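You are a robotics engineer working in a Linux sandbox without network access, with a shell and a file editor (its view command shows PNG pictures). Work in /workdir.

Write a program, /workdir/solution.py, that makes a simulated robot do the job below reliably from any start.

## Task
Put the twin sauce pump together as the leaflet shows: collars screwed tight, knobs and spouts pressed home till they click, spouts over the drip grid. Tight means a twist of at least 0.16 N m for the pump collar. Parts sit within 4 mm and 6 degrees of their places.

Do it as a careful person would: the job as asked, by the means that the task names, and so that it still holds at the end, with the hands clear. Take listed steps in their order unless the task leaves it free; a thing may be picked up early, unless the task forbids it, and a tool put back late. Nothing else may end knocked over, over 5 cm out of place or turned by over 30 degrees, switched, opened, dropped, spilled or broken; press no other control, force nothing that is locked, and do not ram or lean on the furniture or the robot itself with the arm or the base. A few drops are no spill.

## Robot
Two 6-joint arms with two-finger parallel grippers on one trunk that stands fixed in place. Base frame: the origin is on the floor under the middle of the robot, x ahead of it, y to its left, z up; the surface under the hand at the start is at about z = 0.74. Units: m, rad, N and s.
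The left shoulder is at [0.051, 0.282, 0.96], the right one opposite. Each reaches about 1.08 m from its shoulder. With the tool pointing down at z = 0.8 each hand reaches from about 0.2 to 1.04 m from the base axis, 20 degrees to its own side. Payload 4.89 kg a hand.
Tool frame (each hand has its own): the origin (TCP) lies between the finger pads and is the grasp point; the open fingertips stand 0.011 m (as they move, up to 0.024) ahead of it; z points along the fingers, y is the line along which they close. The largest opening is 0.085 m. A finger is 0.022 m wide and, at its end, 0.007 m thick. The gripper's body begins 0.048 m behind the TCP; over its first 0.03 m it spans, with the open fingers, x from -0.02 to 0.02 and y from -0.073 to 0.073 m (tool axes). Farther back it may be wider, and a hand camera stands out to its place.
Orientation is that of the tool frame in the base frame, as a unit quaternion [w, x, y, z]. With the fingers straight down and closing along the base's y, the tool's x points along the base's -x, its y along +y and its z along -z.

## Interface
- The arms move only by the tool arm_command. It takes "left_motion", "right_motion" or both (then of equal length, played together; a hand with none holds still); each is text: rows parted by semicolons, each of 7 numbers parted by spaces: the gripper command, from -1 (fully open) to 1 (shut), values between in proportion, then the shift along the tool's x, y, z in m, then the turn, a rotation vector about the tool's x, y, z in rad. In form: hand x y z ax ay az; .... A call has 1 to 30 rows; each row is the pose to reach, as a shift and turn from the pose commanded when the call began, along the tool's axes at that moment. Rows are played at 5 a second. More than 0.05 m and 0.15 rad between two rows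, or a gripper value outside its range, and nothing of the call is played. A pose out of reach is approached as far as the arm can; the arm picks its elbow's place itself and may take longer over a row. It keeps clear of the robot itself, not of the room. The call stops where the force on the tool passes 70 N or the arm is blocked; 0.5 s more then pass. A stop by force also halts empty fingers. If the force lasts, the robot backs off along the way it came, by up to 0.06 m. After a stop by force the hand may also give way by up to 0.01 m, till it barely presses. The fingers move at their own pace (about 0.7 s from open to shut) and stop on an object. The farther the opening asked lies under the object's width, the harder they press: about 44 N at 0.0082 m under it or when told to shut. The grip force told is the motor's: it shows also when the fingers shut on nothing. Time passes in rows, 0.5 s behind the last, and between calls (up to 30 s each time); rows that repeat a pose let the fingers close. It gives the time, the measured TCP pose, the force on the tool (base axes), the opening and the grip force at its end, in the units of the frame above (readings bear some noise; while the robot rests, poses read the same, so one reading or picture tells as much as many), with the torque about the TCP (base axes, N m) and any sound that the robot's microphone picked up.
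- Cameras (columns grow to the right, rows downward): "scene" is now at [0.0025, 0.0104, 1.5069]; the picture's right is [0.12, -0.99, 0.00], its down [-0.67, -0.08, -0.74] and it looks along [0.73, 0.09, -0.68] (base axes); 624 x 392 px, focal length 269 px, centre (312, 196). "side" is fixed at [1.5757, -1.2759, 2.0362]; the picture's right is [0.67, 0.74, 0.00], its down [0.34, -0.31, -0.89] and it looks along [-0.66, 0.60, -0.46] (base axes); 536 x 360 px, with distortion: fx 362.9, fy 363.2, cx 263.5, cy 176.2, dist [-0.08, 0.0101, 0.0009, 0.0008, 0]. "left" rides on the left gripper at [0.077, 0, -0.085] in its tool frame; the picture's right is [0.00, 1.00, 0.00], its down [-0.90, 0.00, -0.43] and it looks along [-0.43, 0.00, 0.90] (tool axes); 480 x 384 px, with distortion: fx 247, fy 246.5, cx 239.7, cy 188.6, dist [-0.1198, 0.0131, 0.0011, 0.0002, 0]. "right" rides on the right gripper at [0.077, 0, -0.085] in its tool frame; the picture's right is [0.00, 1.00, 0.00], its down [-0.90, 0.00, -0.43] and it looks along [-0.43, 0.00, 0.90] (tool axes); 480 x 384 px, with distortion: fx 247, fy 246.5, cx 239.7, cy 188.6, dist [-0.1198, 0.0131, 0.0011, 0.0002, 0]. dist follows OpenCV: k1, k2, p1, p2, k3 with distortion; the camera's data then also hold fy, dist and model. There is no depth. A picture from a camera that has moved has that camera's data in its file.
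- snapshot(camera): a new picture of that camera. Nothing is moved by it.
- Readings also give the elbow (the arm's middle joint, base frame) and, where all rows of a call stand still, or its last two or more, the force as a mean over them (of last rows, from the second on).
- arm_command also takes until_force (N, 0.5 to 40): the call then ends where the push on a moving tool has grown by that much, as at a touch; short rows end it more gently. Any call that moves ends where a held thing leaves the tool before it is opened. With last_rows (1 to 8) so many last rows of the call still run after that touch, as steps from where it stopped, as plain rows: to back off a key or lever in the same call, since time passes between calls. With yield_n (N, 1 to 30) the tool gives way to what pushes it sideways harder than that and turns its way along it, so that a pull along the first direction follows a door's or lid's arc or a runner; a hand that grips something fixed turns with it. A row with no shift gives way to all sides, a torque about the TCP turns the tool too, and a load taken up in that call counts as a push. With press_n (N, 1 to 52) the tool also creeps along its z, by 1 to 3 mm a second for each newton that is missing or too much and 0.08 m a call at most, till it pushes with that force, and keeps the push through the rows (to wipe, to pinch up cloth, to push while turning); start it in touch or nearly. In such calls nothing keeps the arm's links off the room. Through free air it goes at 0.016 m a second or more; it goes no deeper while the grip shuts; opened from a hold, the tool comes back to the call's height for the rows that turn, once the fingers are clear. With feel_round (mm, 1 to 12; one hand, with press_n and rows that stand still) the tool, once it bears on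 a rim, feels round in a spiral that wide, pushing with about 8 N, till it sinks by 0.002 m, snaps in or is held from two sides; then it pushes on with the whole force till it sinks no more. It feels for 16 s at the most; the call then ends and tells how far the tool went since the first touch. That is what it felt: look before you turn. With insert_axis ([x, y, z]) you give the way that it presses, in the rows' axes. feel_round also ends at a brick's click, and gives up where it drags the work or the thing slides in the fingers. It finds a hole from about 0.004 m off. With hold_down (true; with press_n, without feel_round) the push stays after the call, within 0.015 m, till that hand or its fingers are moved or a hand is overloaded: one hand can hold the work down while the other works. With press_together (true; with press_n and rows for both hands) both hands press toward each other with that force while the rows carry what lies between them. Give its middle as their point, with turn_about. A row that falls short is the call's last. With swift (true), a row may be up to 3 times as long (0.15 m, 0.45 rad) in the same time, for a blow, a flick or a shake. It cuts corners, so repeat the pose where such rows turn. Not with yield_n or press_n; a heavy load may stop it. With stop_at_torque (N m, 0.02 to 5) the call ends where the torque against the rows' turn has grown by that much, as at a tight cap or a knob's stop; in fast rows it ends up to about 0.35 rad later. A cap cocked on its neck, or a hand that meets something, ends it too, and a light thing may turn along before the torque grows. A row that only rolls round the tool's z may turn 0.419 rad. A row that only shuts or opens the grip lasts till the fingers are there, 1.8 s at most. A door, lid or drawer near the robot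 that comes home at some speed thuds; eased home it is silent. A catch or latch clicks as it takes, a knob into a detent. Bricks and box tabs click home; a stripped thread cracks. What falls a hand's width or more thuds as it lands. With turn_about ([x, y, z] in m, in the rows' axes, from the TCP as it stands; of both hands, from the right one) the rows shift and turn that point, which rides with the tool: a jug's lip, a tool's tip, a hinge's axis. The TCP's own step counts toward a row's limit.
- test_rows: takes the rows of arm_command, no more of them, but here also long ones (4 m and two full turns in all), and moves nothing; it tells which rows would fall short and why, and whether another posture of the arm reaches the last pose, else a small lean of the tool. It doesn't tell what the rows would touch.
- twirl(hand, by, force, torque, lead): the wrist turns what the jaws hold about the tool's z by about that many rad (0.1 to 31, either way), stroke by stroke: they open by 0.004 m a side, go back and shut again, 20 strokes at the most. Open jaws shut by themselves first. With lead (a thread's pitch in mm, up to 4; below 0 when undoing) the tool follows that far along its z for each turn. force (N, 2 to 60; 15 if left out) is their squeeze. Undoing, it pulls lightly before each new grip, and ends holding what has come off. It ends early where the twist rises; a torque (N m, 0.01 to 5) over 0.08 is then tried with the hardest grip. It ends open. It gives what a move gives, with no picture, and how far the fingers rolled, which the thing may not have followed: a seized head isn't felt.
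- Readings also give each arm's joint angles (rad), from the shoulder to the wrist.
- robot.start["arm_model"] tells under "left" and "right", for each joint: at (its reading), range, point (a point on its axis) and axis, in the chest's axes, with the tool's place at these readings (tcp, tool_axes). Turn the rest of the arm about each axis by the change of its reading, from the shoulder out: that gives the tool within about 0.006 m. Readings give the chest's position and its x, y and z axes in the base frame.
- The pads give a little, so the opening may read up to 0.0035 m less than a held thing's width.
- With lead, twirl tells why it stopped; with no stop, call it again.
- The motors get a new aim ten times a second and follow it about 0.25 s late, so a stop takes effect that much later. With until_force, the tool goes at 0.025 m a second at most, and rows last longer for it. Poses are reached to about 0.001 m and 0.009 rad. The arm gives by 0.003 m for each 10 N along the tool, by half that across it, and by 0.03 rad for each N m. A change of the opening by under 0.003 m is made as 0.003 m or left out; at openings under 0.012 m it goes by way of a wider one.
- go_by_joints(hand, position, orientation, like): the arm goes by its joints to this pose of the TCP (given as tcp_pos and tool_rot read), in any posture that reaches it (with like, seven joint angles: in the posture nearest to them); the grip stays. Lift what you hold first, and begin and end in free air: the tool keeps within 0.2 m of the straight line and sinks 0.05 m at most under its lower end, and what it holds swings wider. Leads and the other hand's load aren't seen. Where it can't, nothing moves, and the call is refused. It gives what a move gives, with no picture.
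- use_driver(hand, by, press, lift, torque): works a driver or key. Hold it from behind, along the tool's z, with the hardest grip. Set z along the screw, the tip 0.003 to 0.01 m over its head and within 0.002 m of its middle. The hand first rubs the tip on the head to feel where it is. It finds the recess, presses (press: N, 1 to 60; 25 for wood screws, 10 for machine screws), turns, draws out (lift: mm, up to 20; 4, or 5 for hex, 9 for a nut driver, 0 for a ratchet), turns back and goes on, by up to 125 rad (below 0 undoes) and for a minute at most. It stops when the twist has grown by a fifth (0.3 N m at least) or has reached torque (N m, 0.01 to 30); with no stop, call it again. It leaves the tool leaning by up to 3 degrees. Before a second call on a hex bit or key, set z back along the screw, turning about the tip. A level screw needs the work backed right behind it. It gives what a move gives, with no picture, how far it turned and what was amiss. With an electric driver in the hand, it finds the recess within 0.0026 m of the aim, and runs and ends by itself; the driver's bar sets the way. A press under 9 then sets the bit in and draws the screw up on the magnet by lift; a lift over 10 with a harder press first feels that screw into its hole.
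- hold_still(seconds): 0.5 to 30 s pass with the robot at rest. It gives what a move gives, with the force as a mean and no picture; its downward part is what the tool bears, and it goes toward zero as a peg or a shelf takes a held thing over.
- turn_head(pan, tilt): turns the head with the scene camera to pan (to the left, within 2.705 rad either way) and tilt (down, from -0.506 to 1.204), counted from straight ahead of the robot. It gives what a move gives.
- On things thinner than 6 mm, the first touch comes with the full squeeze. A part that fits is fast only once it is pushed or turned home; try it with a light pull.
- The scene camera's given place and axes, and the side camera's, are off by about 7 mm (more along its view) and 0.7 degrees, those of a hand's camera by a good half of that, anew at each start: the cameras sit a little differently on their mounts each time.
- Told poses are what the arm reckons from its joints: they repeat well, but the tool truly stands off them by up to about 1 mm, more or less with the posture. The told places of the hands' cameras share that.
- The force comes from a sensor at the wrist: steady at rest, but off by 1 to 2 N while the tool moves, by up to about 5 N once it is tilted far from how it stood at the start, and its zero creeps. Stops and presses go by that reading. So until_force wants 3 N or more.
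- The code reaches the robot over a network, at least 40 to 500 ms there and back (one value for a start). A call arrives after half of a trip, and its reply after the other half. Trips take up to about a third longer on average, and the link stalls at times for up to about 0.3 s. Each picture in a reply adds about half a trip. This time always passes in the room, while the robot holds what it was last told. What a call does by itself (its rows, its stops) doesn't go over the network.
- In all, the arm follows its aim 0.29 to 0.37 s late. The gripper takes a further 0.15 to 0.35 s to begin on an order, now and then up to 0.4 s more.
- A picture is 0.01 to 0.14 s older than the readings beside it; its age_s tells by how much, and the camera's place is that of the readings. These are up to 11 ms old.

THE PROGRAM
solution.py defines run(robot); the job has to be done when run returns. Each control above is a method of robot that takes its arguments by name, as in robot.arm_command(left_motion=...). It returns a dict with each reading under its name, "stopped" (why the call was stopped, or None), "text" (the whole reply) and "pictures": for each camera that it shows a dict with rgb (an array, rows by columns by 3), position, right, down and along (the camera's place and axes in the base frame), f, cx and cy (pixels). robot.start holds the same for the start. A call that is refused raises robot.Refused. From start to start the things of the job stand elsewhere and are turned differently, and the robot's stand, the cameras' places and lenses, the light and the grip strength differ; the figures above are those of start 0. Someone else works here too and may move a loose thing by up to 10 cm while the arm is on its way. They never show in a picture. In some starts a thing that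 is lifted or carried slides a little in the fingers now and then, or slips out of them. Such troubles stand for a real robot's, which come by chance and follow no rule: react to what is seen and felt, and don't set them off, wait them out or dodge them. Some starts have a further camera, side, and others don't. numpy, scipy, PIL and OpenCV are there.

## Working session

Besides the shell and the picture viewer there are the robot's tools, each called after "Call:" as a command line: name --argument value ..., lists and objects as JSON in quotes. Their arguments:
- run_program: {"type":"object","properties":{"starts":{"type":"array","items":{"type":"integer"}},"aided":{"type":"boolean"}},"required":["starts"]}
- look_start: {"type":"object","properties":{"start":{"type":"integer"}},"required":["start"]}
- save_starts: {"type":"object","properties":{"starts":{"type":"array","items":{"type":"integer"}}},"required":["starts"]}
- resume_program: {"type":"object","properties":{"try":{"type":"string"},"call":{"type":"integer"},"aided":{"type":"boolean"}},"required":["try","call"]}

Start 0 reads:
time_s: 0.0
left_tcp_pos: [0.5454, 0.2535, 1.0924]
left_tool_rot: [0.0, 0.0, 1.0, 0.0]
left_force: [0.0, 0.0, 0.0]
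left_wrist_torque: [0.0, 0.0, 0.0]
left_opening: 0.0852
left_finger_force: 0.0
left_joint angles: [0.066, 0.016, 0.0, 1.684, 1.698, 1.571, 0.066]
left_elbow: [0.066, 0.4129, 1.385]
right_tcp_pos: [0.6202, -0.216, 1.0628]
right_tool_rot: [-0.001, 0.0, 1.0, 0.0]
right_force: [0.0, 0.0, 0.0]
right_wrist_torque: [0.0, 0.0, 0.0]
right_opening: 0.0852
right_finger_force: 0.1
right_joint angles: [0.122, 0.227, 0.0, 1.522, 1.747, 1.571, 0.122]
right_elbow: [0.1539, -0.4009, 1.3741]
chest position: [-0.0001, 0.0001, 0.9598]
chest axes: [[1.0, -0.0002, 0.0], [0.0002, 1.0, 0.0], [0.0, 0.0, 1.0]]
head pan, tilt: [0.119, 0.745]
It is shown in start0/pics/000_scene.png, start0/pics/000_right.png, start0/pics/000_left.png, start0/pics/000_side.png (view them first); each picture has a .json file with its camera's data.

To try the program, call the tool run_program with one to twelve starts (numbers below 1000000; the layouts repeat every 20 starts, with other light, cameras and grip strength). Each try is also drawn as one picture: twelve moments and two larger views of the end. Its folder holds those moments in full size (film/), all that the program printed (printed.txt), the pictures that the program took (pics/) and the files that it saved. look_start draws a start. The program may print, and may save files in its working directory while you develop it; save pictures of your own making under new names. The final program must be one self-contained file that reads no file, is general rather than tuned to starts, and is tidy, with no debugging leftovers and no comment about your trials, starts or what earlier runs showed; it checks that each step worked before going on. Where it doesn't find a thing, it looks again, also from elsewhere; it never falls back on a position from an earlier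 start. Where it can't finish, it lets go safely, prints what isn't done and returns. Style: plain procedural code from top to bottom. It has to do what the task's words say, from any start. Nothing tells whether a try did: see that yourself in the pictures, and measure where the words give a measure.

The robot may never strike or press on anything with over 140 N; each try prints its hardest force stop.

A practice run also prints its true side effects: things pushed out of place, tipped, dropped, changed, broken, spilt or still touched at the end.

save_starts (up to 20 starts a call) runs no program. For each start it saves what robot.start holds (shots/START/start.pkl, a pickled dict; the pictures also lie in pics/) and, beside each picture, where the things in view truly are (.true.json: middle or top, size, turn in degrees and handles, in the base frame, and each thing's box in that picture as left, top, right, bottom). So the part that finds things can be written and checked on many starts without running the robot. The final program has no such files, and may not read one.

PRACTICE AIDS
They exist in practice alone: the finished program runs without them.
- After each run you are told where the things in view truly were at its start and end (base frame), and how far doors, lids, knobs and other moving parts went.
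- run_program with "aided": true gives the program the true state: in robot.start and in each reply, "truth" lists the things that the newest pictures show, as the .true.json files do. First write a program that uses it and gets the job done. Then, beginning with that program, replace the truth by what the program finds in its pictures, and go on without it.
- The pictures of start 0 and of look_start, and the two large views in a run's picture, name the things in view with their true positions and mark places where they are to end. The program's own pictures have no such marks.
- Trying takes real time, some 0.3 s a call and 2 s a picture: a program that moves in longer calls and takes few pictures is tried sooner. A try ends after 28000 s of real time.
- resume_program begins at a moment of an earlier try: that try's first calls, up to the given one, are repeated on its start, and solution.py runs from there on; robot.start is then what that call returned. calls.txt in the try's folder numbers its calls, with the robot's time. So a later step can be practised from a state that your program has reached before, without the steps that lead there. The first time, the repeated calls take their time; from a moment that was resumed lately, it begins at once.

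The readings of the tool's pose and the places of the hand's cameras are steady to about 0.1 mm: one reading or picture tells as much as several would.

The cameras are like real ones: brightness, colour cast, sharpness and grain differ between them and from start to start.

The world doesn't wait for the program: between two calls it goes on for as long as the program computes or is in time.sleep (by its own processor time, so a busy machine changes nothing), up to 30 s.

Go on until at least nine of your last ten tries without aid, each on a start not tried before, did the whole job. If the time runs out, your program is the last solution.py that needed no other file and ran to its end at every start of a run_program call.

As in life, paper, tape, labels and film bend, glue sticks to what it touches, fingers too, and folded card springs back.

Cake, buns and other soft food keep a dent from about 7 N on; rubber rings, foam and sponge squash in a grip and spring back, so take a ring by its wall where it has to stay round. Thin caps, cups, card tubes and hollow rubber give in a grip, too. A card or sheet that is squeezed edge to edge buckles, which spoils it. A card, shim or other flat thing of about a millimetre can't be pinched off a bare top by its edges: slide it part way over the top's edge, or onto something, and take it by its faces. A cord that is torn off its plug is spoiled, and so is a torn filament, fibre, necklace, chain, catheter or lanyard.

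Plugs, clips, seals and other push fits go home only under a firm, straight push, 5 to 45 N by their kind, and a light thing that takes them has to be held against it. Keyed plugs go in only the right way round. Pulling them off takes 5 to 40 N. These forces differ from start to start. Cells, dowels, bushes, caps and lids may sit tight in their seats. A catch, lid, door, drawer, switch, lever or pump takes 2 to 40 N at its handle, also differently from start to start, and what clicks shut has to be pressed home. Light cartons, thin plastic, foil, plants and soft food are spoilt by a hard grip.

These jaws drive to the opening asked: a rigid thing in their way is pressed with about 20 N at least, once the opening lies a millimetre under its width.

```bash
cd /workdir; ls -laR . | head -50; for f in start0/pics/*.json; do echo $f; cat $f; echo; done; nproc; free -g; python3 -V
```

```text
.:
total 16
drwxr-xr-x  4 agent agent 4096 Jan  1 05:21 .
drwxr-xr-x 22 root  root  4096 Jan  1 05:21 ..
drwxr-xr-x  2 agent agent 4096 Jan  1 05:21 pics
drwxr-xr-x  3 agent agent 4096 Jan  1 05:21 start0

./pics:
total 8
drwxr-xr-x 2 agent agent 4096 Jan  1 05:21 .
drwxr-xr-x 4 agent agent 4096 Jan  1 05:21 ..

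./start0:
total 12
drwxr-xr-x 3 agent agent 4096 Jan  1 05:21 .
drwxr-xr-x 4 agent agent 4096 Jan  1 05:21 ..
drwxr-xr-x 2 agent agent 4096 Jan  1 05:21 pics

./start0/pics:
total 1248
drwxr-xr-x 2 agent agent   4096 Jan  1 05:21 .
drwxr-xr-x 3 agent agent   4096 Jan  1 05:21 ..
-rw-r--r-- 1 agent agent    273 Jan  1  1970 000_left.json
-rw-r--r-- 1 agent agent 270437 Jan  1  1970 000_left.png
-rw-r--r-- 1 agent agent    274 Jan  1  1970 000_right.json
-rw-r--r-- 1 agent agent 249758 Jan  1  1970 000_right.png
-rw-r--r-- 1 agent agent    198 Jan  1  1970 000_scene.json
-rw-r--r-- 1 agent agent 374641 Jan  1  1970 000_scene.png
-rw-r--r-- 1 agent agent    274 Jan  1  1970 000_side.json
-rw-r--r-- 1 agent agent 350697 Jan  1  1970 000_side.png
start0/pics/000_left.json
{"position": [0.4691, 0.2558, 1.1768], "right": [0.0004, 1.0, 0.0018], "down": [0.9026, -0.0011, 0.4305], "along": [0.4305, 0.0014, -0.9026], "f": 247.0, "cx": 239.7, "cy": 188.6, "fy": 246.5, "dist": [-0.1198, 0.0131, 0.0011, 0.0002, 0], "model": "radial", "age_s": 0.028}
start0/pics/000_right.json
{"position": [0.5436, -0.2159, 1.1472], "right": [0.0005, 1.0, 0.0007], "down": [0.9029, -0.0008, 0.4298], "along": [0.4298, 0.0004, -0.9029], "f": 247.0, "cx": 239.7, "cy": 188.6, "fy": 246.5, "dist": [-0.1198, 0.0131, 0.0011, 0.0002, 0], "model": "radial", "age_s": 0.047}
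start0/pics/000_scene.json
{"position": [0.0025, 0.0104, 1.5069], "right": [0.1175, -0.9931, 0.0], "down": [-0.6731, -0.0797, -0.7353], "along": [0.7302, 0.0864, -0.6778], "f": 268.8, "cx": 312.0, "cy": 196.0, "age_s": 0.039}
start0/pics/000_side.json
{"position": [1.5757, -1.2759, 2.0362], "right": [0.6721, 0.7405, 0.0], "down": [0.3418, -0.3102, -0.8871], "along": [-0.6569, 0.5962, -0.4616], "f": 362.9, "cx": 263.5, "cy": 176.2, "fy": 363.2, "dist": [-0.08, 0.0101, 0.0009, 0.0008, 0], "model": "radial", "age_s": 0.046}
2
               total        used        free      shared  buff/cache   available
Mem:               3           0           3           0           0           3
Swap:              0           0           0
Python 3.13.15
```

View /workdir/start0/pics/000_scene.png

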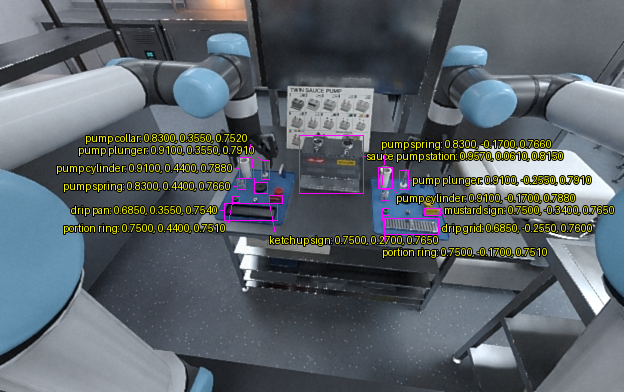

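View /workdir/start0/pics/000_right.png

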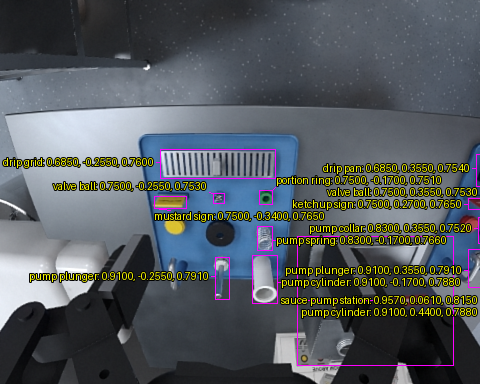

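View /workdir/start0/pics/000_left.png

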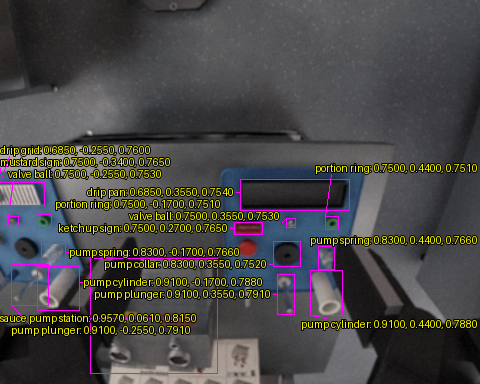

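View /workdir/start0/pics/000_side.png

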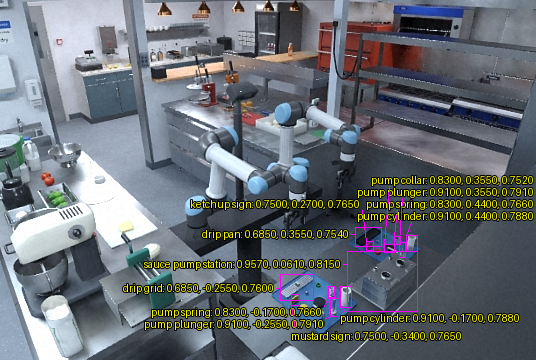

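Call:
save_starts --starts '[0,1,2,3,4,5,6,7,8,9]'

```text
shots/0: start.pkl, pics/000_scene.true.json, pics/000_right.true.json, pics/000_left.true.json, pics/000_side.true.json
shots/1: start.pkl, pics/000_scene.true.json, pics/000_right.true.json, pics/000_left.true.json, pics/000_side.true.json
shots/2: start.pkl, pics/000_scene.true.json, pics/000_right.true.json, pics/000_left.true.json, pics/000_side.true.json
shots/3: start.pkl, pics/000_scene.true.json, pics/000_right.true.json, pics/000_left.true.json, pics/000_side.true.json
shots/4: start.pkl, pics/000_scene.true.json, pics/000_right.true.json, pics/000_left.true.json
shots/5: start.pkl, pics/000_scene.true.json, pics/000_right.true.json, pics/000_left.true.json, pics/000_side.true.json
shots/6: start.pkl, pics/000_scene.true.json, pics/000_right.true.json, pics/000_left.true.json, pics/000_side.true.json
shots/7: start.pkl, pics/000_scene.true.json, pics/000_right.true.json, pics/000_left.true.json, pics/000_side.true.json
shots/8: start.pkl, pics/000_scene.true.json, pics/000_right.true.json, pics/000_left.true.json, pics/000_side.true.json
shots/9: start.pkl, pics/000_scene.true.json, pics/000_right.true.json, pics/000_left.true.json, pics/000_side.true.json
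```

```bash
cd /workdir; ls -R shots | head -40; cat shots/0/pics/*scene.true.json
```

```text
shots:
0
1
2
3
4
5
6
7
8
9

shots/0:
pics
start.pkl

shots/0/pics:
000_left.json
000_left.png
000_left.true.json
000_right.json
000_right.png
000_right.true.json
000_scene.json
000_scene.png
000_scene.true.json
000_side.json
000_side.png
000_side.true.json

shots/1:
pics
start.pkl

shots/1/pics:
000_left.json
000_left.png
000_left.true.json
000_right.json
000_right.png
{"time_s": 0.0, "things": [{"name": "sauce pump station", "centre": [0.957, 0.061, 0.815], "size": [0.26, 0.21, 0.151], "yaw": -90.0, "tilt": 0, "foot_top_z": [0.74, 0.891], "box": [299, 135, 363, 193]}, {"name": "pump cylinder", "centre": [0.91, 0.44, 0.788], "size": [0.044, 0.044, 0.088], "yaw": -90.0, "tilt": 0, "foot_top_z": [0.744, 0.832], "box": [239, 157, 251, 178]}, {"name": "valve ball", "centre": [0.75, 0.355, 0.753], "size": [0.019, 0.019, 0.019], "yaw": -90.0, "tilt": 0, "foot_top_z": [0.744, 0.763]}, {"name": "pump spring", "centre": [0.83, 0.44, 0.766], "size": [0.028, 0.028, 0.045], "yaw": -90.0, "tilt": 0, "foot_top_z": [0.744, 0.789], "box": [237, 178, 245, 189]}, {"name": "pump plunger", "centre": [0.91, 0.355, 0.791], "size": [0.03, 0.03, 0.095], "yaw": -90.0, "tilt": 0, "foot_top_z": [0.744, 0.839], "box": [261, 160, 269, 179]}, {"name": "portion ring", "centre": [0.75, 0.44, 0.751], "size": [0.024, 0.024, 0.014], "yaw": -90.0, "tilt": 0, "foot_top_z": [0.744, 0.758], "box": [232, 196, 239, 202]}, {"name": "ketchup sign", "centre": [0.75, 0.27, 0.765], "size": [0.05, 0.004, 0.042], "yaw": -90.0, "tilt": 0, "foot_top_z": [0.744, 0.786], "box": [269, 195, 282, 203]}, {"name": "pump cylinder", "centre": [0.91, -0.17, 0.788], "size": [0.044, 0.044, 0.088], "yaw": -90.0, "tilt": 0, "foot_top_z":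 [0.744, 0.832], "box": [378, 167, 392, 188]}, {"name": "valve ball", "centre": [0.75, -0.255, 0.753], "size": [0.019, 0.019, 0.019], "yaw": -90.0, "tilt": 0, "foot_top_z": [0.744, 0.763]}, {"name": "pump spring", "centre": [0.83, -0.17, 0.766], "size": [0.028, 0.028, 0.045], "yaw": -90.0, "tilt": 0, "foot_top_z": [0.744, 0.789], "box": [381, 189, 389, 200]}, {"name": "pump plunger", "centre": [0.91, -0.255, 0.791], "size": [0.03, 0.03, 0.095], "yaw": -90.0, "tilt": 0, "foot_top_z": [0.744, 0.839], "box": [399, 170, 408, 189]}, {"name": "portion ring", "centre": [0.75, -0.17, 0.751], "size": [0.024, 0.024, 0.014], "yaw": -90.0, "tilt": 0, "foot_top_z": [0.744, 0.758], "box": [382, 208, 389, 215]}, {"name": "mustard sign", "centre": [0.75, -0.34, 0.765], "size": [0.05, 0.004, 0.042], "yaw": -90.0, "tilt": 0, "foot_top_z": [0.744, 0.786], "box": [424, 208, 440, 215]}, {"name": "drip pan", "centre": [0.685, 0.355, 0.754], "size": [0.2, 0.056, 0.02], "yaw": -90.0, "tilt": 0, "foot_top_z": [0.744, 0.764], "box": [224, 203, 277, 220]}, {"name": "drip grid", "centre": [0.685, -0.255, 0.76], "size": [0.19, 0.047, 0.032], "yaw": -90.0, "tilt": 0, "foot_top_z": [0.744, 0.776], "box": [384, 218, 438, 234]}, {"name": "pump collar", "centre": [0.83, 0.355, 0.752], "size": [0.056, 0.056, 0.016], "yaw": -90.0, "tilt": 0, "foot_top_z": [0.744, 0.76], "box": [254, 182, 267, 193]}]}
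```

Call:
save_starts --starts '[10,11,12,13,14,15,16,17,18,19]'

```text
shots/10: start.pkl, pics/000_scene.true.json, pics/000_right.true.json, pics/000_left.true.json, pics/000_side.true.json
shots/11: start.pkl, pics/000_scene.true.json, pics/000_right.true.json, pics/000_left.true.json, pics/000_side.true.json
shots/12: start.pkl, pics/000_scene.true.json, pics/000_right.true.json, pics/000_left.true.json, pics/000_side.true.json
shots/13: start.pkl, pics/000_scene.true.json, pics/000_right.true.json, pics/000_left.true.json, pics/000_side.true.json
shots/14: start.pkl, pics/000_scene.true.json, pics/000_right.true.json, pics/000_left.true.json, pics/000_side.true.json
shots/15: start.pkl, pics/000_scene.true.json, pics/000_right.true.json, pics/000_left.true.json, pics/000_side.true.json
shots/16: start.pkl, pics/000_scene.true.json, pics/000_right.true.json, pics/000_left.true.json, pics/000_side.true.json
shots/17: start.pkl, pics/000_scene.true.json, pics/000_right.true.json, pics/000_left.true.json, pics/000_side.true.json
shots/18: start.pkl, pics/000_scene.true.json, pics/000_right.true.json, pics/000_left.true.json
shots/19: start.pkl, pics/000_scene.true.json, pics/000_right.true.json, pics/000_left.true.json, pics/000_side.true.json
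```

```bash
cd /workdir; cat > show.py <<'E'
import json,glob,pickle,sys
for s in map(int,sys.argv[1:]):
    seen={}
    for f in glob.glob(f'shots/{s}/pics/*.true.json'):
        for t in json.load(open(f))['things']:
            seen[(t['name'],tuple(t['centre']))]=t
    print('start',s)
    for k in sorted(seen):
        t=seen[k]; print('  ',{a:b for a,b in t.items() if a!='box'})
E
python3 show.py 0 1 2; python3 -c "
import pickle
d=pickle.load(open('shots/0/start.pkl','rb'))
for k,v in d.items():
    if k=='pictures': print({c:{a:(b.shape if hasattr(b,'shape') else b) for a,b in p.items()} for c,p in v.items()})
    else: print(k,v)
"
```

```text
start 0
   {'name': 'drip grid', 'centre': [0.685, -0.255, 0.76], 'size': [0.19, 0.047, 0.032], 'yaw': -90.0, 'tilt': 0, 'foot_top_z': [0.744, 0.776]}
   {'name': 'drip pan', 'centre': [0.685, 0.355, 0.754], 'size': [0.2, 0.056, 0.02], 'yaw': -90.0, 'tilt': 0, 'foot_top_z': [0.744, 0.764]}
   {'name': 'ketchup sign', 'centre': [0.75, 0.27, 0.765], 'size': [0.05, 0.004, 0.042], 'yaw': -90.0, 'tilt': 0, 'foot_top_z': [0.744, 0.786]}
   {'name': 'mustard sign', 'centre': [0.75, -0.34, 0.765], 'size': [0.05, 0.004, 0.042], 'yaw': -90.0, 'tilt': 0, 'foot_top_z': [0.744, 0.786]}
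   {'name': 'portion ring', 'centre': [0.75, -0.17, 0.751], 'size': [0.024, 0.024, 0.014], 'yaw': -90.0, 'tilt': 0, 'foot_top_z': [0.744, 0.758]}
   {'name': 'portion ring', 'centre': [0.75, 0.44, 0.751], 'size': [0.024, 0.024, 0.014], 'yaw': -90.0, 'tilt': 0, 'foot_top_z': [0.744, 0.758]}
   {'name': 'pump collar', 'centre': [0.83, 0.355, 0.752], 'size': [0.056, 0.056, 0.016], 'yaw': -90.0, 'tilt': 0, 'foot_top_z': [0.744, 0.76]}
   {'name': 'pump cylinder', 'centre': [0.91, -0.17, 0.788], 'size': [0.044, 0.044, 0.088], 'yaw': -90.0, 'tilt': 0, 'foot_top_z': [0.744, 0.832]}
   {'name': 'pump cylinder', 'centre': [0.91, 0.44, 0.788], 'size': [0.044, 0.044, 0.088], 'yaw': -90.0, 'tilt': 0, 'foot_top_z': [0.744, 0.832]}
   {'name': 'pump plunger', 'centre': [0.91, -0.255, 0.791], 'size': [0.03, 0.03, 0.095], 'yaw': -90.0, 'tilt': 0, 'foot_top_z': [0.744, 0.839]}
   {'name': 'pump plunger', 'centre': [0.91, 0.355, 0.791], 'size': [0.03, 0.03, 0.095], 'yaw': -90.0, 'tilt': 0, 'foot_top_z': [0.744, 0.839]}
   {'name': 'pump spring', 'centre': [0.83, -0.17, 0.766], 'size': [0.028, 0.028, 0.045], 'yaw': -90.0, 'tilt': 0, 'foot_top_z': [0.744, 0.789]}
   {'name': 'pump spring', 'centre': [0.83, 0.44, 0.766], 'size': [0.028, 0.028, 0.045], 'yaw': -90.0, 'tilt': 0, 'foot_top_z': [0.744, 0.789]}
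   {'name': 'sauce pump station', 'centre': [0.957, 0.061, 0.815], 'size': [0.26, 0.21, 0.151], 'yaw': -90.0, 'tilt': 0, 'foot_top_z': [0.74, 0.891]}
   {'name': 'valve ball', 'centre': [0.75, -0.255, 0.753], 'size': [0.019, 0.019, 0.019], 'yaw': -90.0, 'tilt': 0, 'foot_top_z': [0.744, 0.763]}
   {'name': 'valve ball', 'centre': [0.75, 0.355, 0.753], 'size': [0.019, 0.019, 0.019], 'yaw': -90.0, 'tilt': 0, 'foot_top_z': [0.744, 0.763]}
start 1
   {'name': 'drip grid', 'centre': [0.685, -0.256, 0.76], 'size': [0.19, 0.047, 0.032], 'yaw': -91.0, 'tilt': 0, 'foot_top_z': [0.744, 0.776]}
   {'name': 'drip pan', 'centre': [0.685, 0.355, 0.754], 'size': [0.2, 0.056, 0.02], 'yaw': -90.0, 'tilt': 0, 'foot_top_z': [0.744, 0.764]}
   {'name': 'ketchup sign', 'centre': [0.75, 0.27, 0.765], 'size': [0.05, 0.004, 0.042], 'yaw': -90.0, 'tilt': 0, 'foot_top_z': [0.744, 0.786]}
   {'name': 'mustard sign', 'centre': [0.749, -0.342, 0.765], 'size': [0.05, 0.004, 0.042], 'yaw': -91.0, 'tilt': 0, 'foot_top_z': [0.744, 0.786]}
   {'name': 'portion ring', 'centre': [0.75, -0.172, 0.751], 'size': [0.024, 0.024, 0.014], 'yaw': -91.0, 'tilt': 0, 'foot_top_z': [0.744, 0.758]}
   {'name': 'portion ring', 'centre': [0.75, 0.44, 0.751], 'size': [0.024, 0.024, 0.014], 'yaw': -90.0, 'tilt': 0, 'foot_top_z': [0.744, 0.758]}
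   {'name': 'pump collar', 'centre': [0.83, 0.355, 0.752], 'size': [0.056, 0.056, 0.016], 'yaw': -90.0, 'tilt': 0, 'foot_top_z': [0.744, 0.76]}
   {'name': 'pump cylinder', 'centre': [0.91, -0.173, 0.788], 'size': [0.044, 0.044, 0.088], 'yaw': -91.0, 'tilt': 0, 'foot_top_z': [0.744, 0.832]}
   {'name': 'pump cylinder', 'centre': [0.91, 0.44, 0.788], 'size': [0.044, 0.044, 0.088], 'yaw': -90.0, 'tilt': 0, 'foot_top_z': [0.744, 0.832]}
   {'name': 'pump plunger', 'centre': [0.91, -0.258, 0.791], 'size': [0.03, 0.03, 0.095], 'yaw': -91.0, 'tilt': 0, 'foot_top_z': [0.744, 0.839]}
   {'name': 'pump plunger', 'centre': [0.91, 0.355, 0.791], 'size': [0.03, 0.03, 0.095], 'yaw': -90.0, 'tilt': 0, 'foot_top_z': [0.744, 0.839]}
   {'name': 'pump spring', 'centre': [0.83, -0.173, 0.766], 'size': [0.028, 0.028, 0.045], 'yaw': -91.0, 'tilt': 0, 'foot_top_z': [0.744, 0.789]}
   {'name': 'pump spring', 'centre': [0.83, 0.44, 0.766], 'size': [0.028, 0.028, 0.045], 'yaw': -90.0, 'tilt': 0, 'foot_top_z': [0.744, 0.789]}
   {'name': 'sauce pump station', 'centre': [0.92, 0.049, 0.815], 'size': [0.26, 0.21, 0.151], 'yaw': -93.0, 'tilt': 0, 'foot_top_z': [0.74, 0.891]}
   {'name': 'valve ball', 'centre': [0.75, -0.257, 0.753], 'size': [0.019, 0.019, 0.019], 'yaw': -91.0, 'tilt': 0, 'foot_top_z': [0.744, 0.763]}
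   {'name': 'valve ball', 'centre': [0.75, 0.355, 0.753], 'size': [0.019, 0.019, 0.019], 'yaw': -90.0, 'tilt': 0, 'foot_top_z': [0.744, 0.763]}
start 2
   {'name': 'drip grid', 'centre': [0.684, -0.266, 0.76], 'size': [0.19, 0.047, 0.032], 'yaw': -87.0, 'tilt': 0, 'foot_top_z': [0.744, 0.776]}
   {'name': 'drip pan', 'centre': [0.679, 0.351, 0.754], 'size': [0.2, 0.056, 0.02], 'yaw': -87.0, 'tilt': 0, 'foot_top_z': [0.744, 0.764]}
   {'name': 'ketchup sign', 'centre': [0.748, 0.269, 0.765], 'size': [0.05, 0.004, 0.042], 'yaw': -87.0, 'tilt': 0, 'foot_top_z': [0.744, 0.786]}
   {'name': 'mustard sign', 'centre': [0.753, -0.348, 0.765], 'size': [0.05, 0.004, 0.042], 'yaw': -87.0, 'tilt': 0, 'foot_top_z': [0.744, 0.786]}
   {'name': 'portion ring', 'centre': [0.739, 0.439, 0.751], 'size': [0.024, 0.024, 0.014], 'yaw': -87.0, 'tilt': 0, 'foot_top_z': [0.744, 0.758]}
   {'name': 'portion ring', 'centre': [0.745, -0.179, 0.751], 'size': [0.024, 0.024, 0.014], 'yaw': -87.0, 'tilt': 0, 'foot_top_z': [0.744, 0.758]}
   {'name': 'pump collar', 'centre': [0.824, 0.358, 0.752], 'size': [0.056, 0.056, 0.016], 'yaw': -87.0, 'tilt': 0, 'foot_top_z': [0.744, 0.76]}
   {'name': 'pump cylinder', 'centre': [0.899, 0.448, 0.788], 'size': [0.044, 0.044, 0.088], 'yaw': -87.0, 'tilt': 0, 'foot_top_z': [0.744, 0.832]}
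   {'name': 'pump cylinder', 'centre': [0.905, -0.171, 0.788], 'size': [0.044, 0.044, 0.088], 'yaw': -87.0, 'tilt': 0, 'foot_top_z': [0.744, 0.832]}
   {'name': 'pump plunger', 'centre': [0.904, 0.363, 0.791], 'size': [0.03, 0.03, 0.095], 'yaw': -87.0, 'tilt': 0, 'foot_top_z': [0.744, 0.839]}
   {'name': 'pump plunger', 'centre': [0.909, -0.256, 0.791], 'size': [0.03, 0.03, 0.095], 'yaw': -87.0, 'tilt': 0, 'foot_top_z': [0.744, 0.839]}
   {'name': 'pump spring', 'centre': [0.819, 0.443, 0.766], 'size': [0.028, 0.028, 0.045], 'yaw': -87.0, 'tilt': 0, 'foot_top_z': [0.744, 0.789]}
   {'name': 'pump spring', 'centre': [0.825, -0.175, 0.766], 'size': [0.028, 0.028, 0.045], 'yaw': -87.0, 'tilt': 0, 'foot_top_z': [0.744, 0.789]}
   {'name': 'sauce pump station', 'centre': [0.888, 0.058, 0.815], 'size': [0.26, 0.21, 0.151], 'yaw': -95.0, 'tilt': 0, 'foot_top_z': [0.74, 0.891]}
   {'name': 'valve ball', 'centre': [0.744, 0.354, 0.753], 'size': [0.019, 0.019, 0.019], 'yaw': -87.0, 'tilt': 0, 'foot_top_z': [0.744, 0.763]}
   {'name': 'valve ball', 'centre': [0.749, -0.263, 0.753], 'size': [0.019, 0.019, 0.019], 'yaw': -87.0, 'tilt': 0, 'foot_top_z': [0.744, 0.763]}
stopped None
text time_s: 0.0
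left_tcp_pos: [0.5454, 0.2535, 1.0924]
left_tool_rot: [0.0, 0.0, 1.0, 0.0]
left_force: [0.0, 0.0, 0.0]
left_wrist_torque: [0.0, 0.0, 0.0]
left_opening: 0.0852
left_finger_force: 0.0
left_joint angles: [0.066, 0.016, 0.0, 1.684, 1.698, 1.571, 0.066]
left_elbow: [0.066, 0.4129, 1.385]
right_tcp_pos: [0.6202, -0.216, 1.0628]
right_tool_rot: [-0.001, 0.0, 1.0, 0.0]
right_force: [0.0, 0.0, 0.0]
right_wrist_torque: [0.0, 0.0, 0.0]
right_opening: 0.0852
right_finger_force: 0.1
right_joint angles: [0.122, 0.227, 0.0, 1.522, 1.747, 1.571, 0.122]
right_elbow: [0.1539, -0.4009, 1.3741]
chest position: [-0.0001, 0.0001, 0.9598]
chest axes: [[1.0, -0.0002, 0.0], [0.0002, 1.0, 0.0], [0.0, 0.0, 1.0]]
head pan, tilt: [0.119, 0.745]
time_s 0.0
left_tcp_pos [0.5454, 0.2535, 1.0924]
left_tool_rot [0.0, 0.0, 1.0, 0.0]
left_force [0.0, 0.0, 0.0]
left_wrist_torque [0.0, 0.0, 0.0]
left_opening 0.0852
left_finger_force 0.0
left_joint angles [0.066, 0.016, 0.0, 1.684, 1.698, 1.571, 0.066]
left_elbow [0.066, 0.4129, 1.385]
right_tcp_pos [0.6202, -0.216, 1.0628]
right_tool_rot [-0.001, 0.0, 1.0, 0.0]
right_force [0.0, 0.0, 0.0]
right_wrist_torque [0.0, 0.0, 0.0]
right_opening 0.0852
right_finger_force 0.1
right_joint angles [0.122, 0.227, 0.0, 1.522, 1.747, 1.571, 0.122]
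right_elbow [0.1539, -0.4009, 1.3741]
chest position [-0.0001, 0.0001, 0.9598]
chest axes [[1.0, -0.0002, 0.0], [0.0002, 1.0, 0.0], [0.0, 0.0, 1.0]]
head pan, tilt [0.119, 0.745]
{'scene': {'position': (3,), 'right': (3,), 'down': (3,), 'along': (3,), 'f': 268.8, 'cx': 312.0, 'cy': 196.0, 'age_s': 0.039, 'rgb': (392, 624, 3)}, 'right': {'position': (3,), 'right': (3,), 'down': (3,), 'along': (3,), 'f': 247.0, 'cx': 239.7, 'cy': 188.6, 'fy': 246.5, 'dist': (5,), 'model': 'radial', 'age_s': 0.047, 'rgb': (384, 480, 3)}, 'left': {'position': (3,), 'right': (3,), 'down': (3,), 'along': (3,), 'f': 247.0, 'cx': 239.7, 'cy': 188.6, 'fy': 246.5, 'dist': (5,), 'model': 'radial', 'age_s': 0.028, 'rgb': (384, 480, 3)}, 'side': {'position': (3,), 'right': (3,), 'down': (3,), 'along': (3,), 'f': 362.9, 'cx': 263.5, 'cy': 176.2, 'fy': 363.2, 'dist': (5,), 'model': 'radial', 'age_s': 0.046, 'rgb': (360, 536, 3)}}
arm_model {'left': {'at': [0.06632, 0.01553, 0.0, 1.68407, 1.6989, 1.57115, 0.06685], 'range': [[-2.96706, 2.96706], [-1.65806, 1.95477], [0.0, 0.0], [0.03491, 2.86234], [-1.15192, 4.76475], [-2.96706, 2.96706], [-3.05433, 3.05433]], 'point': [[0.06, 0.42, 0.0], [0.0509, 0.2823, 0.0], [0.0509, 0.2823, 0.0], [0.0661, 0.4126, 0.4249], [0.454, 0.3868, 0.3746], [0.4456, 0.2601, 0.3746], [0.5453, 0.2535, 0.2746]], 'axis': [[0.0, 0.0, -1.0], [0.0663, 0.9978, 0.0], [0.0, 0.0, 0.0], [0.0663, 0.9978, 0.0], [-0.0663, -0.9978, 0.0], [0.9978, -0.0663, -0.0005], [0.0005, -0.0004, 1.0]], 'slides': [False, False, False, False, False, False, False], 'tcp': [0.5453, 0.2536, 0.1325], 'tool_axes': [[-1.0, -0.0006, 0.0005], [-0.0006, 1.0, 0.0004], [-0.0005, 0.0004, -1.0]]}, 'right': {'at': [0.12252, 0.22689, 0.0, 1.52123, 1.7469, 1.57132, 0.12182], 'range': [[-2.96706, 2.96706], [-1.65806, 1.95477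], [0.0, 0.0], [0.03491, 2.86234], [-1.15192, 4.76475], [-2.96706, 2.96706], [-3.05433, 3.05433]], 'point': [[0.06, -0.42, 0.0], [0.0431, -0.283, 0.0], [0.0431, -0.283, 0.0], [0.154, -0.4014, 0.4141], [0.537, -0.3542, 0.345], [0.5214, -0.2281, 0.345], [0.6206, -0.216, 0.2448]], 'axis': [[0.0, 0.0, 1.0], [-0.1223, 0.9925, 0.0], [0.0, 0.0, 0.0], [-0.1223, 0.9925, 0.0], [0.1223, -0.9925, 0.0], [-0.9925, -0.1223, 0.0013], [-0.0012, -0.0008, -1.0]], 'slides': [False, False, False, False, False, False, False], 'tcp': [0.6204, -0.2161, 0.1028], 'tool_axes': [[-1.0, -0.0007, 0.0012], [-0.0007, 1.0, -0.0008], [-0.0012, -0.0008, -1.0]]}}
```

```bash
cd /workdir; cat > show2.py <<'E'
import json,glob,pickle,sys
for s in range(20):
    seen={}
    for f in glob.glob(f'shots/{s}/pics/*.true.json'):
        for t in json.load(open(f))['things']:
            seen[(t['name'],tuple(t['centre']))]=t
    d=pickle.load(open(f'shots/{s}/start.pkl','rb'))
    print('start',s, d['left_tcp_pos'], d['right_tcp_pos'], d['chest position'], d['head pan, tilt'], [ (c,p['f'],p['rgb'].shape[:2]) for c,p in d['pictures'].items()])
    print('    ', '; '.join(f"{k[0].split()[-1] if 'sign' not in k[0] else k[0][:4]} {k[1][0]:.3f},{k[1][1]:.3f},{seen[k]['yaw']:.0f}" for k in sorted(seen) if k[0] in('sauce pump station','drip grid','drip pan','ketchup sign','mustard sign','pump cylinder')), set(k[0] for k in seen)-{'sauce pump station','drip grid','drip pan','ketchup sign','mustard sign','pump cylinder','portion ring','pump collar','pump plunger','pump spring','valve ball'})
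E
python3 show2.py; python3 -c "
from PIL import Image
im=Image.open('shots/0/pics/000_scene.png').crop((210,70,460,250)).resize((1500,1080),Image.LANCZOS); im.save('pics/a.png')"
```

```text
start 0 [0.5454, 0.2535, 1.0924] [0.6202, -0.216, 1.0628] [-0.0001, 0.0001, 0.9598] [0.119, 0.745] [('scene', 268.8, (392, 624)), ('right', 247.0, (384, 480)), ('left', 247.0, (384, 480)), ('side', 362.9, (360, 536))]
     grid 0.685,-0.255,-90; pan 0.685,0.355,-90; ketc 0.750,0.270,-90; must 0.750,-0.340,-90; cylinder 0.910,-0.170,-90; cylinder 0.910,0.440,-90; station 0.957,0.061,-90 set()
start 1 [0.6554, 0.2453, 1.0298] [0.6525, -0.2989, 1.0754] [-0.0001, -0.0001, 0.9601] [0.145, 0.78] [('scene', 244.1, (392, 624)), ('right', 247.0, (384, 480)), ('left', 247.0, (384, 480)), ('side', 365.9, (360, 536))]
     grid 0.685,-0.256,-91; pan 0.685,0.355,-90; ketc 0.750,0.270,-90; must 0.749,-0.342,-91; cylinder 0.910,-0.173,-91; cylinder 0.910,0.440,-90; station 0.920,0.049,-93 set()
start 2 [0.5824, 0.291, 1.095] [0.6099, -0.3091, 1.1174] [-0.0003, 0.0001, 0.9599] [0.122, 0.752] [('scene', 256.5, (392, 624)), ('right', 247.0, (384, 480)), ('left', 247.0, (384, 480)), ('side', 235.2, (360, 536))]
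     grid 0.684,-0.266,-87; pan 0.679,0.351,-87; ketc 0.748,0.269,-87; must 0.753,-0.348,-87; cylinder 0.899,0.448,-87; cylinder 0.905,-0.171,-87; station 0.888,0.058,-95 set()
start 3 [0.6554, 0.2973, 1.0392] [0.5634, -0.2297, 1.049] [-0.0, 0.0, 0.96] [0.009, 0.749] [('scene', 315.6, (392, 624)), ('right', 247.0, (384, 480)), ('left', 247.0, (384, 480)), ('side', 253.5, (360, 536))]
     grid 0.685,-0.255,-90; pan 0.685,0.355,-90; ketc 0.750,0.270,-90; must 0.750,-0.340,-90; cylinder 0.910,-0.170,-90; cylinder 0.910,0.440,-90; station 0.893,0.060,-95 set()
start 4 [0.576, 0.2739, 1.0481] [0.5958, -0.2449, 1.0934] [-0.0001, 0.0001, 0.96] [0.082, 0.719] [('scene', 295.3, (392, 624)), ('right', 247.0, (384, 480)), ('left', 247.0, (384, 480))]
     grid 0.685,-0.255,-90; pan 0.687,0.354,-90; ketc 0.753,0.269,-90; must 0.750,-0.340,-90; cylinder 0.910,-0.170,-90; cylinder 0.912,0.439,-90; station 0.957,0.048,-92 set()
start 5 [0.5592, 0.2052, 1.074] [0.5173, -0.2156, 1.0803] [-0.0, -0.0001, 0.9602] [0.105, 0.731] [('scene', 284.8, (392, 624)), ('right', 247.0, (384, 480)), ('left', 247.0, (384, 480)), ('side', 313.4, (360, 536))]
     grid 0.685,-0.255,-90; pan 0.685,0.355,-90; ketc 0.750,0.270,-90; must 0.750,-0.340,-90; cylinder 0.910,-0.170,-90; cylinder 0.910,0.440,-90; station 0.947,0.061,-93 set()
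start 6 [0.5348, 0.1697, 1.0961] [0.5219, -0.205, 1.1213] [0.0001, 0.0, 0.9601] [-0.105, 0.536] [('scene', 256.3, (392, 624)), ('right', 247.0, (384, 480)), ('left', 247.0, (384, 480)), ('side', 278.9, (360, 536))]
     grid 0.688,-0.263,-91; pan 0.685,0.355,-90; ketc 0.750,0.270,-90; must 0.751,-0.350,-91; cylinder 0.910,0.440,-90; cylinder 0.915,-0.183,-91; station 0.905,0.068,-88 set()
start 7 [0.5359, 0.1633, 1.0933] [0.549, -0.2288, 1.0567] [0.0001, -0.0002, 0.96] [-0.04, 0.599] [('scene', 247.7, (392, 624)), ('right', 247.0, (384, 480)), ('left', 247.0, (384, 480)), ('side', 277.9, (360, 536))]
     grid 0.686,-0.260,-89; pan 0.686,0.365,-92; ketc 0.748,0.278,-92; must 0.752,-0.344,-89; cylinder 0.910,-0.172,-89; cylinder 0.913,0.442,-92; station 0.934,0.061,-85 set()
start 8 [0.6371, 0.2885, 1.0895] [0.6085, -0.3047, 1.0832] [0.0, -0.0001, 0.9601] [0.276, 0.616] [('scene', 243.7, (392, 624)), ('right', 247.0, (384, 480)), ('left', 247.0, (384, 480)), ('side', 312.7, (360, 536))]
     grid 0.685,-0.255,-90; pan 0.683,0.357,-90; ketc 0.748,0.271,-90; must 0.750,-0.340,-90; cylinder 0.909,0.440,-90; cylinder 0.910,-0.170,-90; station 0.916,0.057,-83 set()
start 9 [0.5881, 0.1718, 1.029] [0.5813, -0.258, 1.1237] [0.0001, 0.0001, 0.9601] [0.08, 0.738] [('scene', 255.2, (392, 624)), ('right', 247.0, (384, 480)), ('left', 247.0, (384, 480)), ('side', 220.7, (360, 536))]
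     grid 0.685,-0.255,-90; pan 0.685,0.355,-90; ketc 0.750,0.270,-90; must 0.750,-0.340,-90; cylinder 0.910,-0.170,-90; cylinder 0.910,0.440,-90; station 0.905,0.051,-89 set()
start 10 [0.5166, 0.218, 1.0711] [0.6207, -0.2477, 1.0444] [0.0001, -0.0, 0.96] [0.127, 0.745] [('scene', 255.3, (392, 624)), ('right', 247.0, (384, 480)), ('left', 247.0, (384, 480)), ('side', 290.7, (360, 536))]
     grid 0.685,-0.255,-90; pan 0.685,0.355,-90; ketc 0.750,0.270,-90; must 0.750,-0.340,-90; cylinder 0.910,-0.170,-90; cylinder 0.910,0.440,-90; station 0.942,0.054,-84 set()
start 11 [0.5334, 0.1725, 1.0824] [0.6744, -0.3888, 1.0412] [0.0, 0.0001, 0.96] [0.019, 0.73] [('scene', 297.4, (392, 624)), ('right', 247.0, (384, 480)), ('left', 247.0, (384, 480)), ('side', 321.0, (360, 536))]
     grid 0.690,-0.255,-90; pan 0.685,0.355,-90; ketc 0.750,0.270,-90; must 0.755,-0.340,-90; cylinder 0.910,0.440,-90; cylinder 0.915,-0.170,-90; station 0.892,0.059,-88 set()
start 12 [0.5266, 0.1916, 1.0699] [0.642, -0.3456, 1.1268] [0.0001, 0.0001, 0.96] [0.031, 0.724] [('scene', 315.3, (392, 624)), ('right', 247.0, (384, 480)), ('left', 247.0, (384, 480)), ('side', 346.6, (360, 536))]
     grid 0.686,-0.264,-87; pan 0.685,0.355,-90; ketc 0.750,0.270,-90; must 0.755,-0.346,-87; cylinder 0.906,-0.167,-87; cylinder 0.910,0.440,-90; station 0.877,0.049,-93 set()
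start 13 [0.6616, 0.2529, 1.0419] [0.4874, -0.2772, 1.1071] [-0.0, 0.0, 0.9598] [0.101, 0.716] [('scene', 319.0, (392, 624)), ('right', 247.0, (384, 480)), ('left', 247.0, (384, 480)), ('side', 450.5, (360, 536))]
     grid 0.690,-0.264,-91; pan 0.685,0.355,-90; ketc 0.750,0.270,-90; must 0.754,-0.350,-91; cylinder 0.910,0.440,-90; cylinder 0.916,-0.182,-91; station 1.000,0.056,-80 set()
start 14 [0.6041, 0.2603, 1.0921] [0.4838, -0.2831, 1.1137] [-0.0001, -0.0001, 0.9599] [0.021, 0.737] [('scene', 268.2, (392, 624)), ('right', 247.0, (384, 480)), ('left', 247.0, (384, 480)), ('side', 264.3, (360, 536))]
     grid 0.685,-0.255,-90; pan 0.685,0.355,-90; ketc 0.750,0.270,-90; must 0.750,-0.340,-90; cylinder 0.910,-0.170,-90; cylinder 0.910,0.440,-90; station 0.878,0.048,-82 set()
start 15 [0.5395, 0.1504, 1.0787] [0.692, -0.3357, 1.0478] [-0.0, 0.0, 0.9601] [-0.014, 0.775] [('scene', 239.7, (392, 624)), ('right', 247.0, (384, 480)), ('left', 247.0, (384, 480)), ('side', 403.1, (360, 536))]
     grid 0.685,-0.255,-90; pan 0.685,0.356,-90; ketc 0.750,0.271,-90; must 0.750,-0.340,-90; cylinder 0.910,-0.170,-90; cylinder 0.910,0.441,-90; station 0.867,0.061,-86 set()
start 16 [0.6551, 0.2342, 1.06] [0.5294, -0.3127, 1.0839] [-0.0003, -0.0, 0.9599] [0.148, 0.628] [('scene', 262.9, (392, 624)), ('right', 247.0, (384, 480)), ('left', 247.0, (384, 480)), ('side', 337.2, (360, 536))]
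     grid 0.685,-0.255,-90; pan 0.683,0.354,-89; ketc 0.750,0.270,-89; must 0.750,-0.340,-90; cylinder 0.907,0.442,-89; cylinder 0.910,-0.170,-90; station 0.948,0.046,-90 set()
start 17 [0.5115, 0.2296, 1.114] [0.5791, -0.2494, 1.1338] [-0.0, -0.0, 0.9602] [0.009, 0.717] [('scene', 279.3, (392, 624)), ('right', 247.0, (384, 480)), ('left', 247.0, (384, 480)), ('side', 301.6, (360, 536))]
     grid 0.682,-0.269,-87; pan 0.685,0.355,-90; ketc 0.750,0.270,-90; must 0.752,-0.350,-87; cylinder 0.902,-0.171,-87; cylinder 0.910,0.440,-90; station 0.951,0.051,-77 set()
start 18 [0.5342, 0.1691, 1.1277] [0.5878, -0.2148, 1.1019] [0.0, 0.0, 0.9602] [0.017, 0.73] [('scene', 316.3, (392, 624)), ('right', 247.0, (384, 480)), ('left', 247.0, (384, 480))]
     grid 0.685,-0.255,-90; pan 0.685,0.355,-90; ketc 0.750,0.270,-90; must 0.750,-0.340,-90; cylinder 0.910,-0.170,-90; cylinder 0.910,0.440,-90; station 0.914,0.065,-84 set()
start 19 [0.5884, 0.2149, 1.0623] [0.5356, -0.2677, 1.0303] [0.0002, -0.0001, 0.9601] [-0.002, 0.735] [('scene', 258.0, (392, 624)), ('right', 247.0, (384, 480)), ('left', 247.0, (384, 480)), ('side', 290.7, (360, 536))]
     grid 0.685,-0.255,-90; pan 0.685,0.355,-90; ketc 0.750,0.270,-90; must 0.750,-0.340,-90; cylinder 0.910,-0.170,-90; cylinder 0.910,0.440,-90; station 0.974,0.064,-93 set()
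```

View /workdir/pics/a.png

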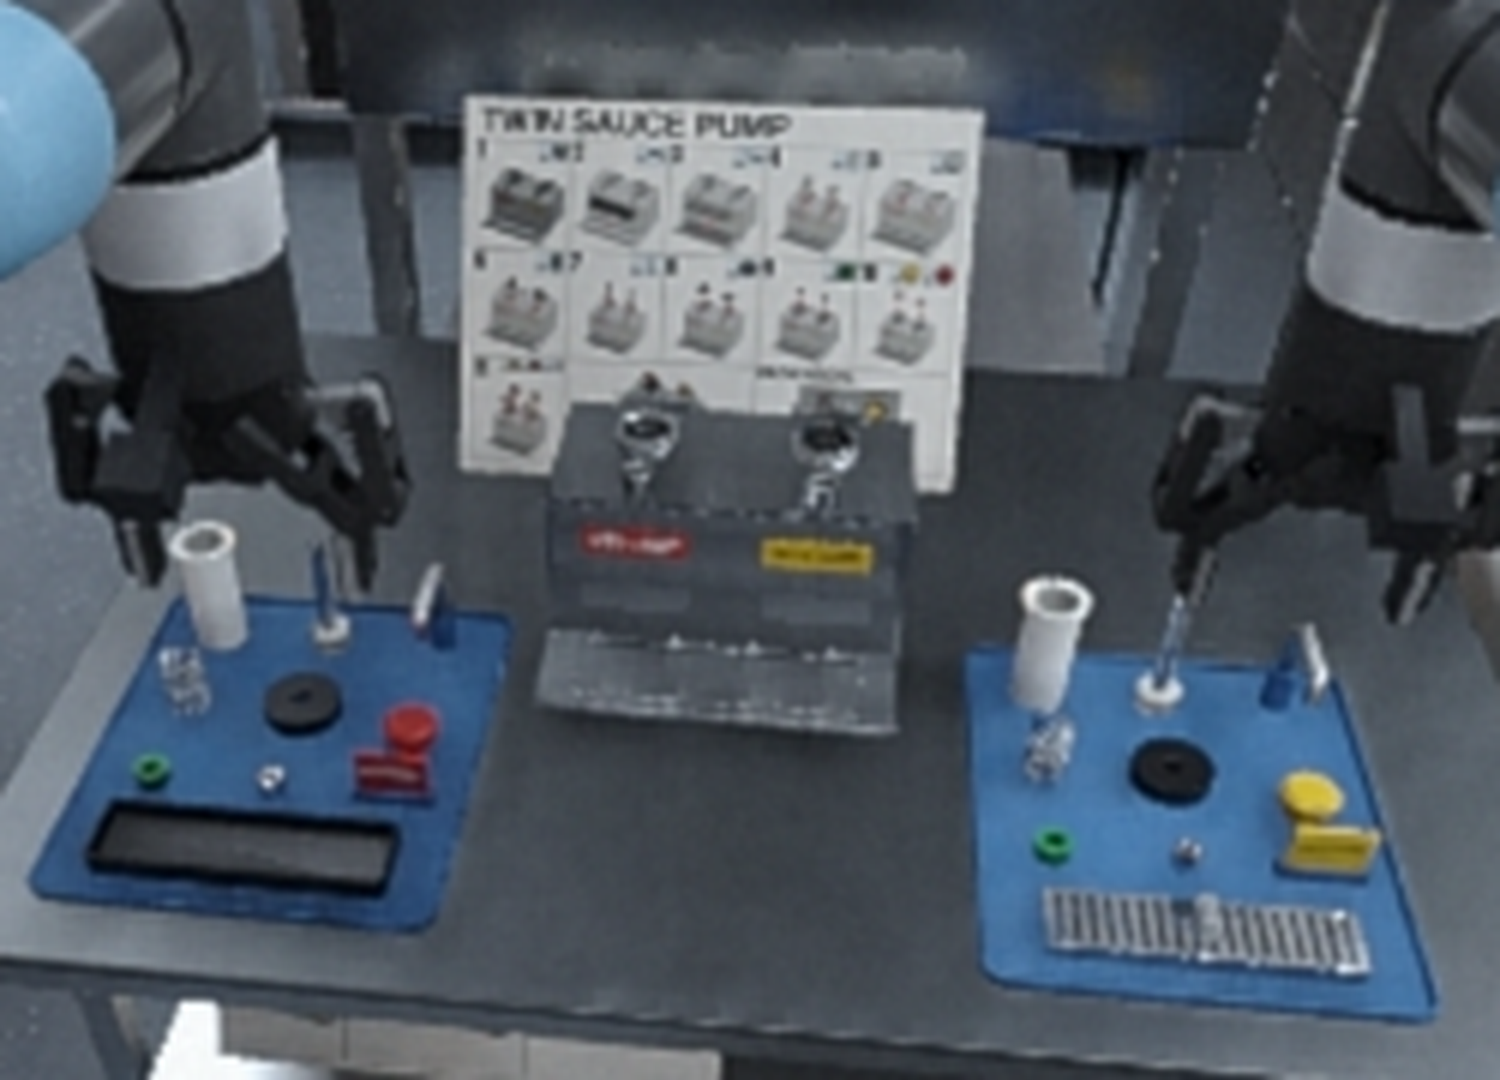

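```bash
cd /workdir; mkdir -p dev; cat > dev/base.py <<'E'
import numpy as np, cv2, json, pickle
from scipy.spatial.transform import Rotation as Rot

DOWN = np.diag([-1.0, 1.0, -1.0])
S = {}

def rz(a): return Rot.from_rotvec([0, 0, a]).as_matrix()
def ry(a): return Rot.from_rotvec([0, a, 0]).as_matrix()
def rx(a): return Rot.from_rotvec([a, 0, 0]).as_matrix()
def grip_for(w): return float(np.clip(1 - 2 * w / 0.085, -1, 1))

def note(r):
    S['r'] = r
    return r

def pose(h):
    r = S['r']; q = r[h + '_tool_rot']
    return np.array(r[h + '_tcp_pos']), Rot.from_quat([q[1], q[2], q[3], q[0]]).as_matrix()

def brief(h):
    r = S['r']
    return f"{h} p={np.round(r[h+'_tcp_pos'],4)} F={r[h+'_force']} T={r[h+'_wrist_torque']} open={r[h+'_opening']} ff={r[h+'_finger_force']} stop={r['stopped']}"

def move(robot, h, p=None, R=None, w=None, step=0.04, turn=0.13, hold=0, **kw):
    if w is not None: S['g' + h] = grip_for(w)
    g = S.get('g' + h, -1)
    for _ in range(10):
        p0, R0 = pose(h)
        p1 = p0 if p is None else np.array(p, float)
        R1 = R0 if R is None else R
        d = R0.T @ (p1 - p0); a = Rot.from_matrix(R0.T @ R1).as_rotvec()
        n = max(1, int(np.ceil(max(np.linalg.norm(d) / step, np.linalg.norm(a) / turn))))
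        fr = [(i + 1) / n for i in range(n)] + [1] * hold
        rows = '; '.join(' '.join(f'{v:.5f}' for v in [g, *(d * f), *(a * f)]) for f in fr[:30])
        r = note(robot.arm_command(**{h + '_motion': rows}, **kw))
        if len(fr) <= 30 or r['stopped']: break
    return r

def look_pose(cam_pos, pitch, yaw=0.0):
    R = rz(yaw) @ ry(-pitch) @ DOWN
    return np.array(cam_pos) - R @ [0.077, 0, -0.085], R

def shot(robot, cam, name):
    r = robot.snapshot(camera=cam)
    pic = r['pictures'][cam]
    pickle.dump(dict(pic=pic, truth=r.get('truth'), r={k: v for k, v in S['r'].items() if k not in ('pictures','truth')}), open(name + '.pkl', 'wb'))
    cv2.imwrite(name + '.png', pic['rgb'][..., ::-1])
    return pic
E
cat > dev/cam.py <<'E'
import numpy as np, cv2, pickle
def K(c): return np.array([[c['f'],0,c['cx']],[0,c.get('fy',c['f']),c['cy']],[0,0,1.]])
def RC(c): return np.array([c['right'],c['down'],c['along']],float)
def ray(c,uv):
    n=cv2.undistortPointsIter(np.array(uv,float).reshape(-1,1,2),K(c),np.array(c.get('dist',np.zeros(5)),float),None,None,(3,50,1e-9)).reshape(-1,2)
    return np.c_[n,np.ones(len(n))]@RC(c)
def onz(c,uv,z):
    d=ray(c,uv); p=np.array(c['position']); return p+d*((z-p[2])/d[:,2])[:,None]
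def proj(c,P):
    P=np.array(P,float).reshape(-1,3); q=(P-c['position'])@RC(c).T
    x,y=q[:,0]/q[:,2],q[:,1]/q[:,2]; k1,k2,p1,p2,k3=c.get('dist',np.zeros(5)); r2=x*x+y*y
    s=1+k1*r2+k2*r2**2+k3*r2**3
    return np.c_[c['f']*(x*s+2*p1*x*y+p2*(r2+2*x*x))+c['cx'], c.get('fy',c['f'])*(y*s+p1*(r2+2*y*y)+2*p2*x*y)+c['cy']]
def tri(obs):
    A=np.zeros((3,3));b=np.zeros(3)
    for c,uv in obs:
        d=ray(c,[uv])[0];d/=np.linalg.norm(d);M=np.eye(3)-np.outer(d,d);A+=M;b+=M@c['position']
    return np.linalg.solve(A,b)
E
python3 -c "
import sys; sys.path.insert(0,'dev')
from cam import *
d=pickle.load(open('shots/0/start.pkl','rb'))['pictures']
print(onz(d['scene'],[(287,149),(368,152)],0.74))
print(ray(d['scene'],[(287,86),(374,88)]))
print(onz(d['scene'],[(300,128),(420,133),(240,250)],0.74))
"
python3 -c "
from PIL import Image
W=Image.new('RGB',(1608,1080))
for i,s in enumerate([0,1,2,3,5,6,7,8,9]):
    W.paste(Image.open(f'shots/{s}/pics/000_side.png'),(i%3*536,i//3*360))
W.save('pics/a.png')"
```

```text
[[ 1.17116441  0.27946942  0.74      ]
 [ 1.19233649 -0.13742472  0.74      ]]
[[ 0.99472195  0.21137954 -0.37689598]
 [ 1.0277439  -0.11064092 -0.38236696]]
[[ 1.39854043  0.24571126  0.74      ]
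 [ 1.4213547  -0.43556199  0.74      ]
 [ 0.52599358  0.32291155  0.74      ]]
```

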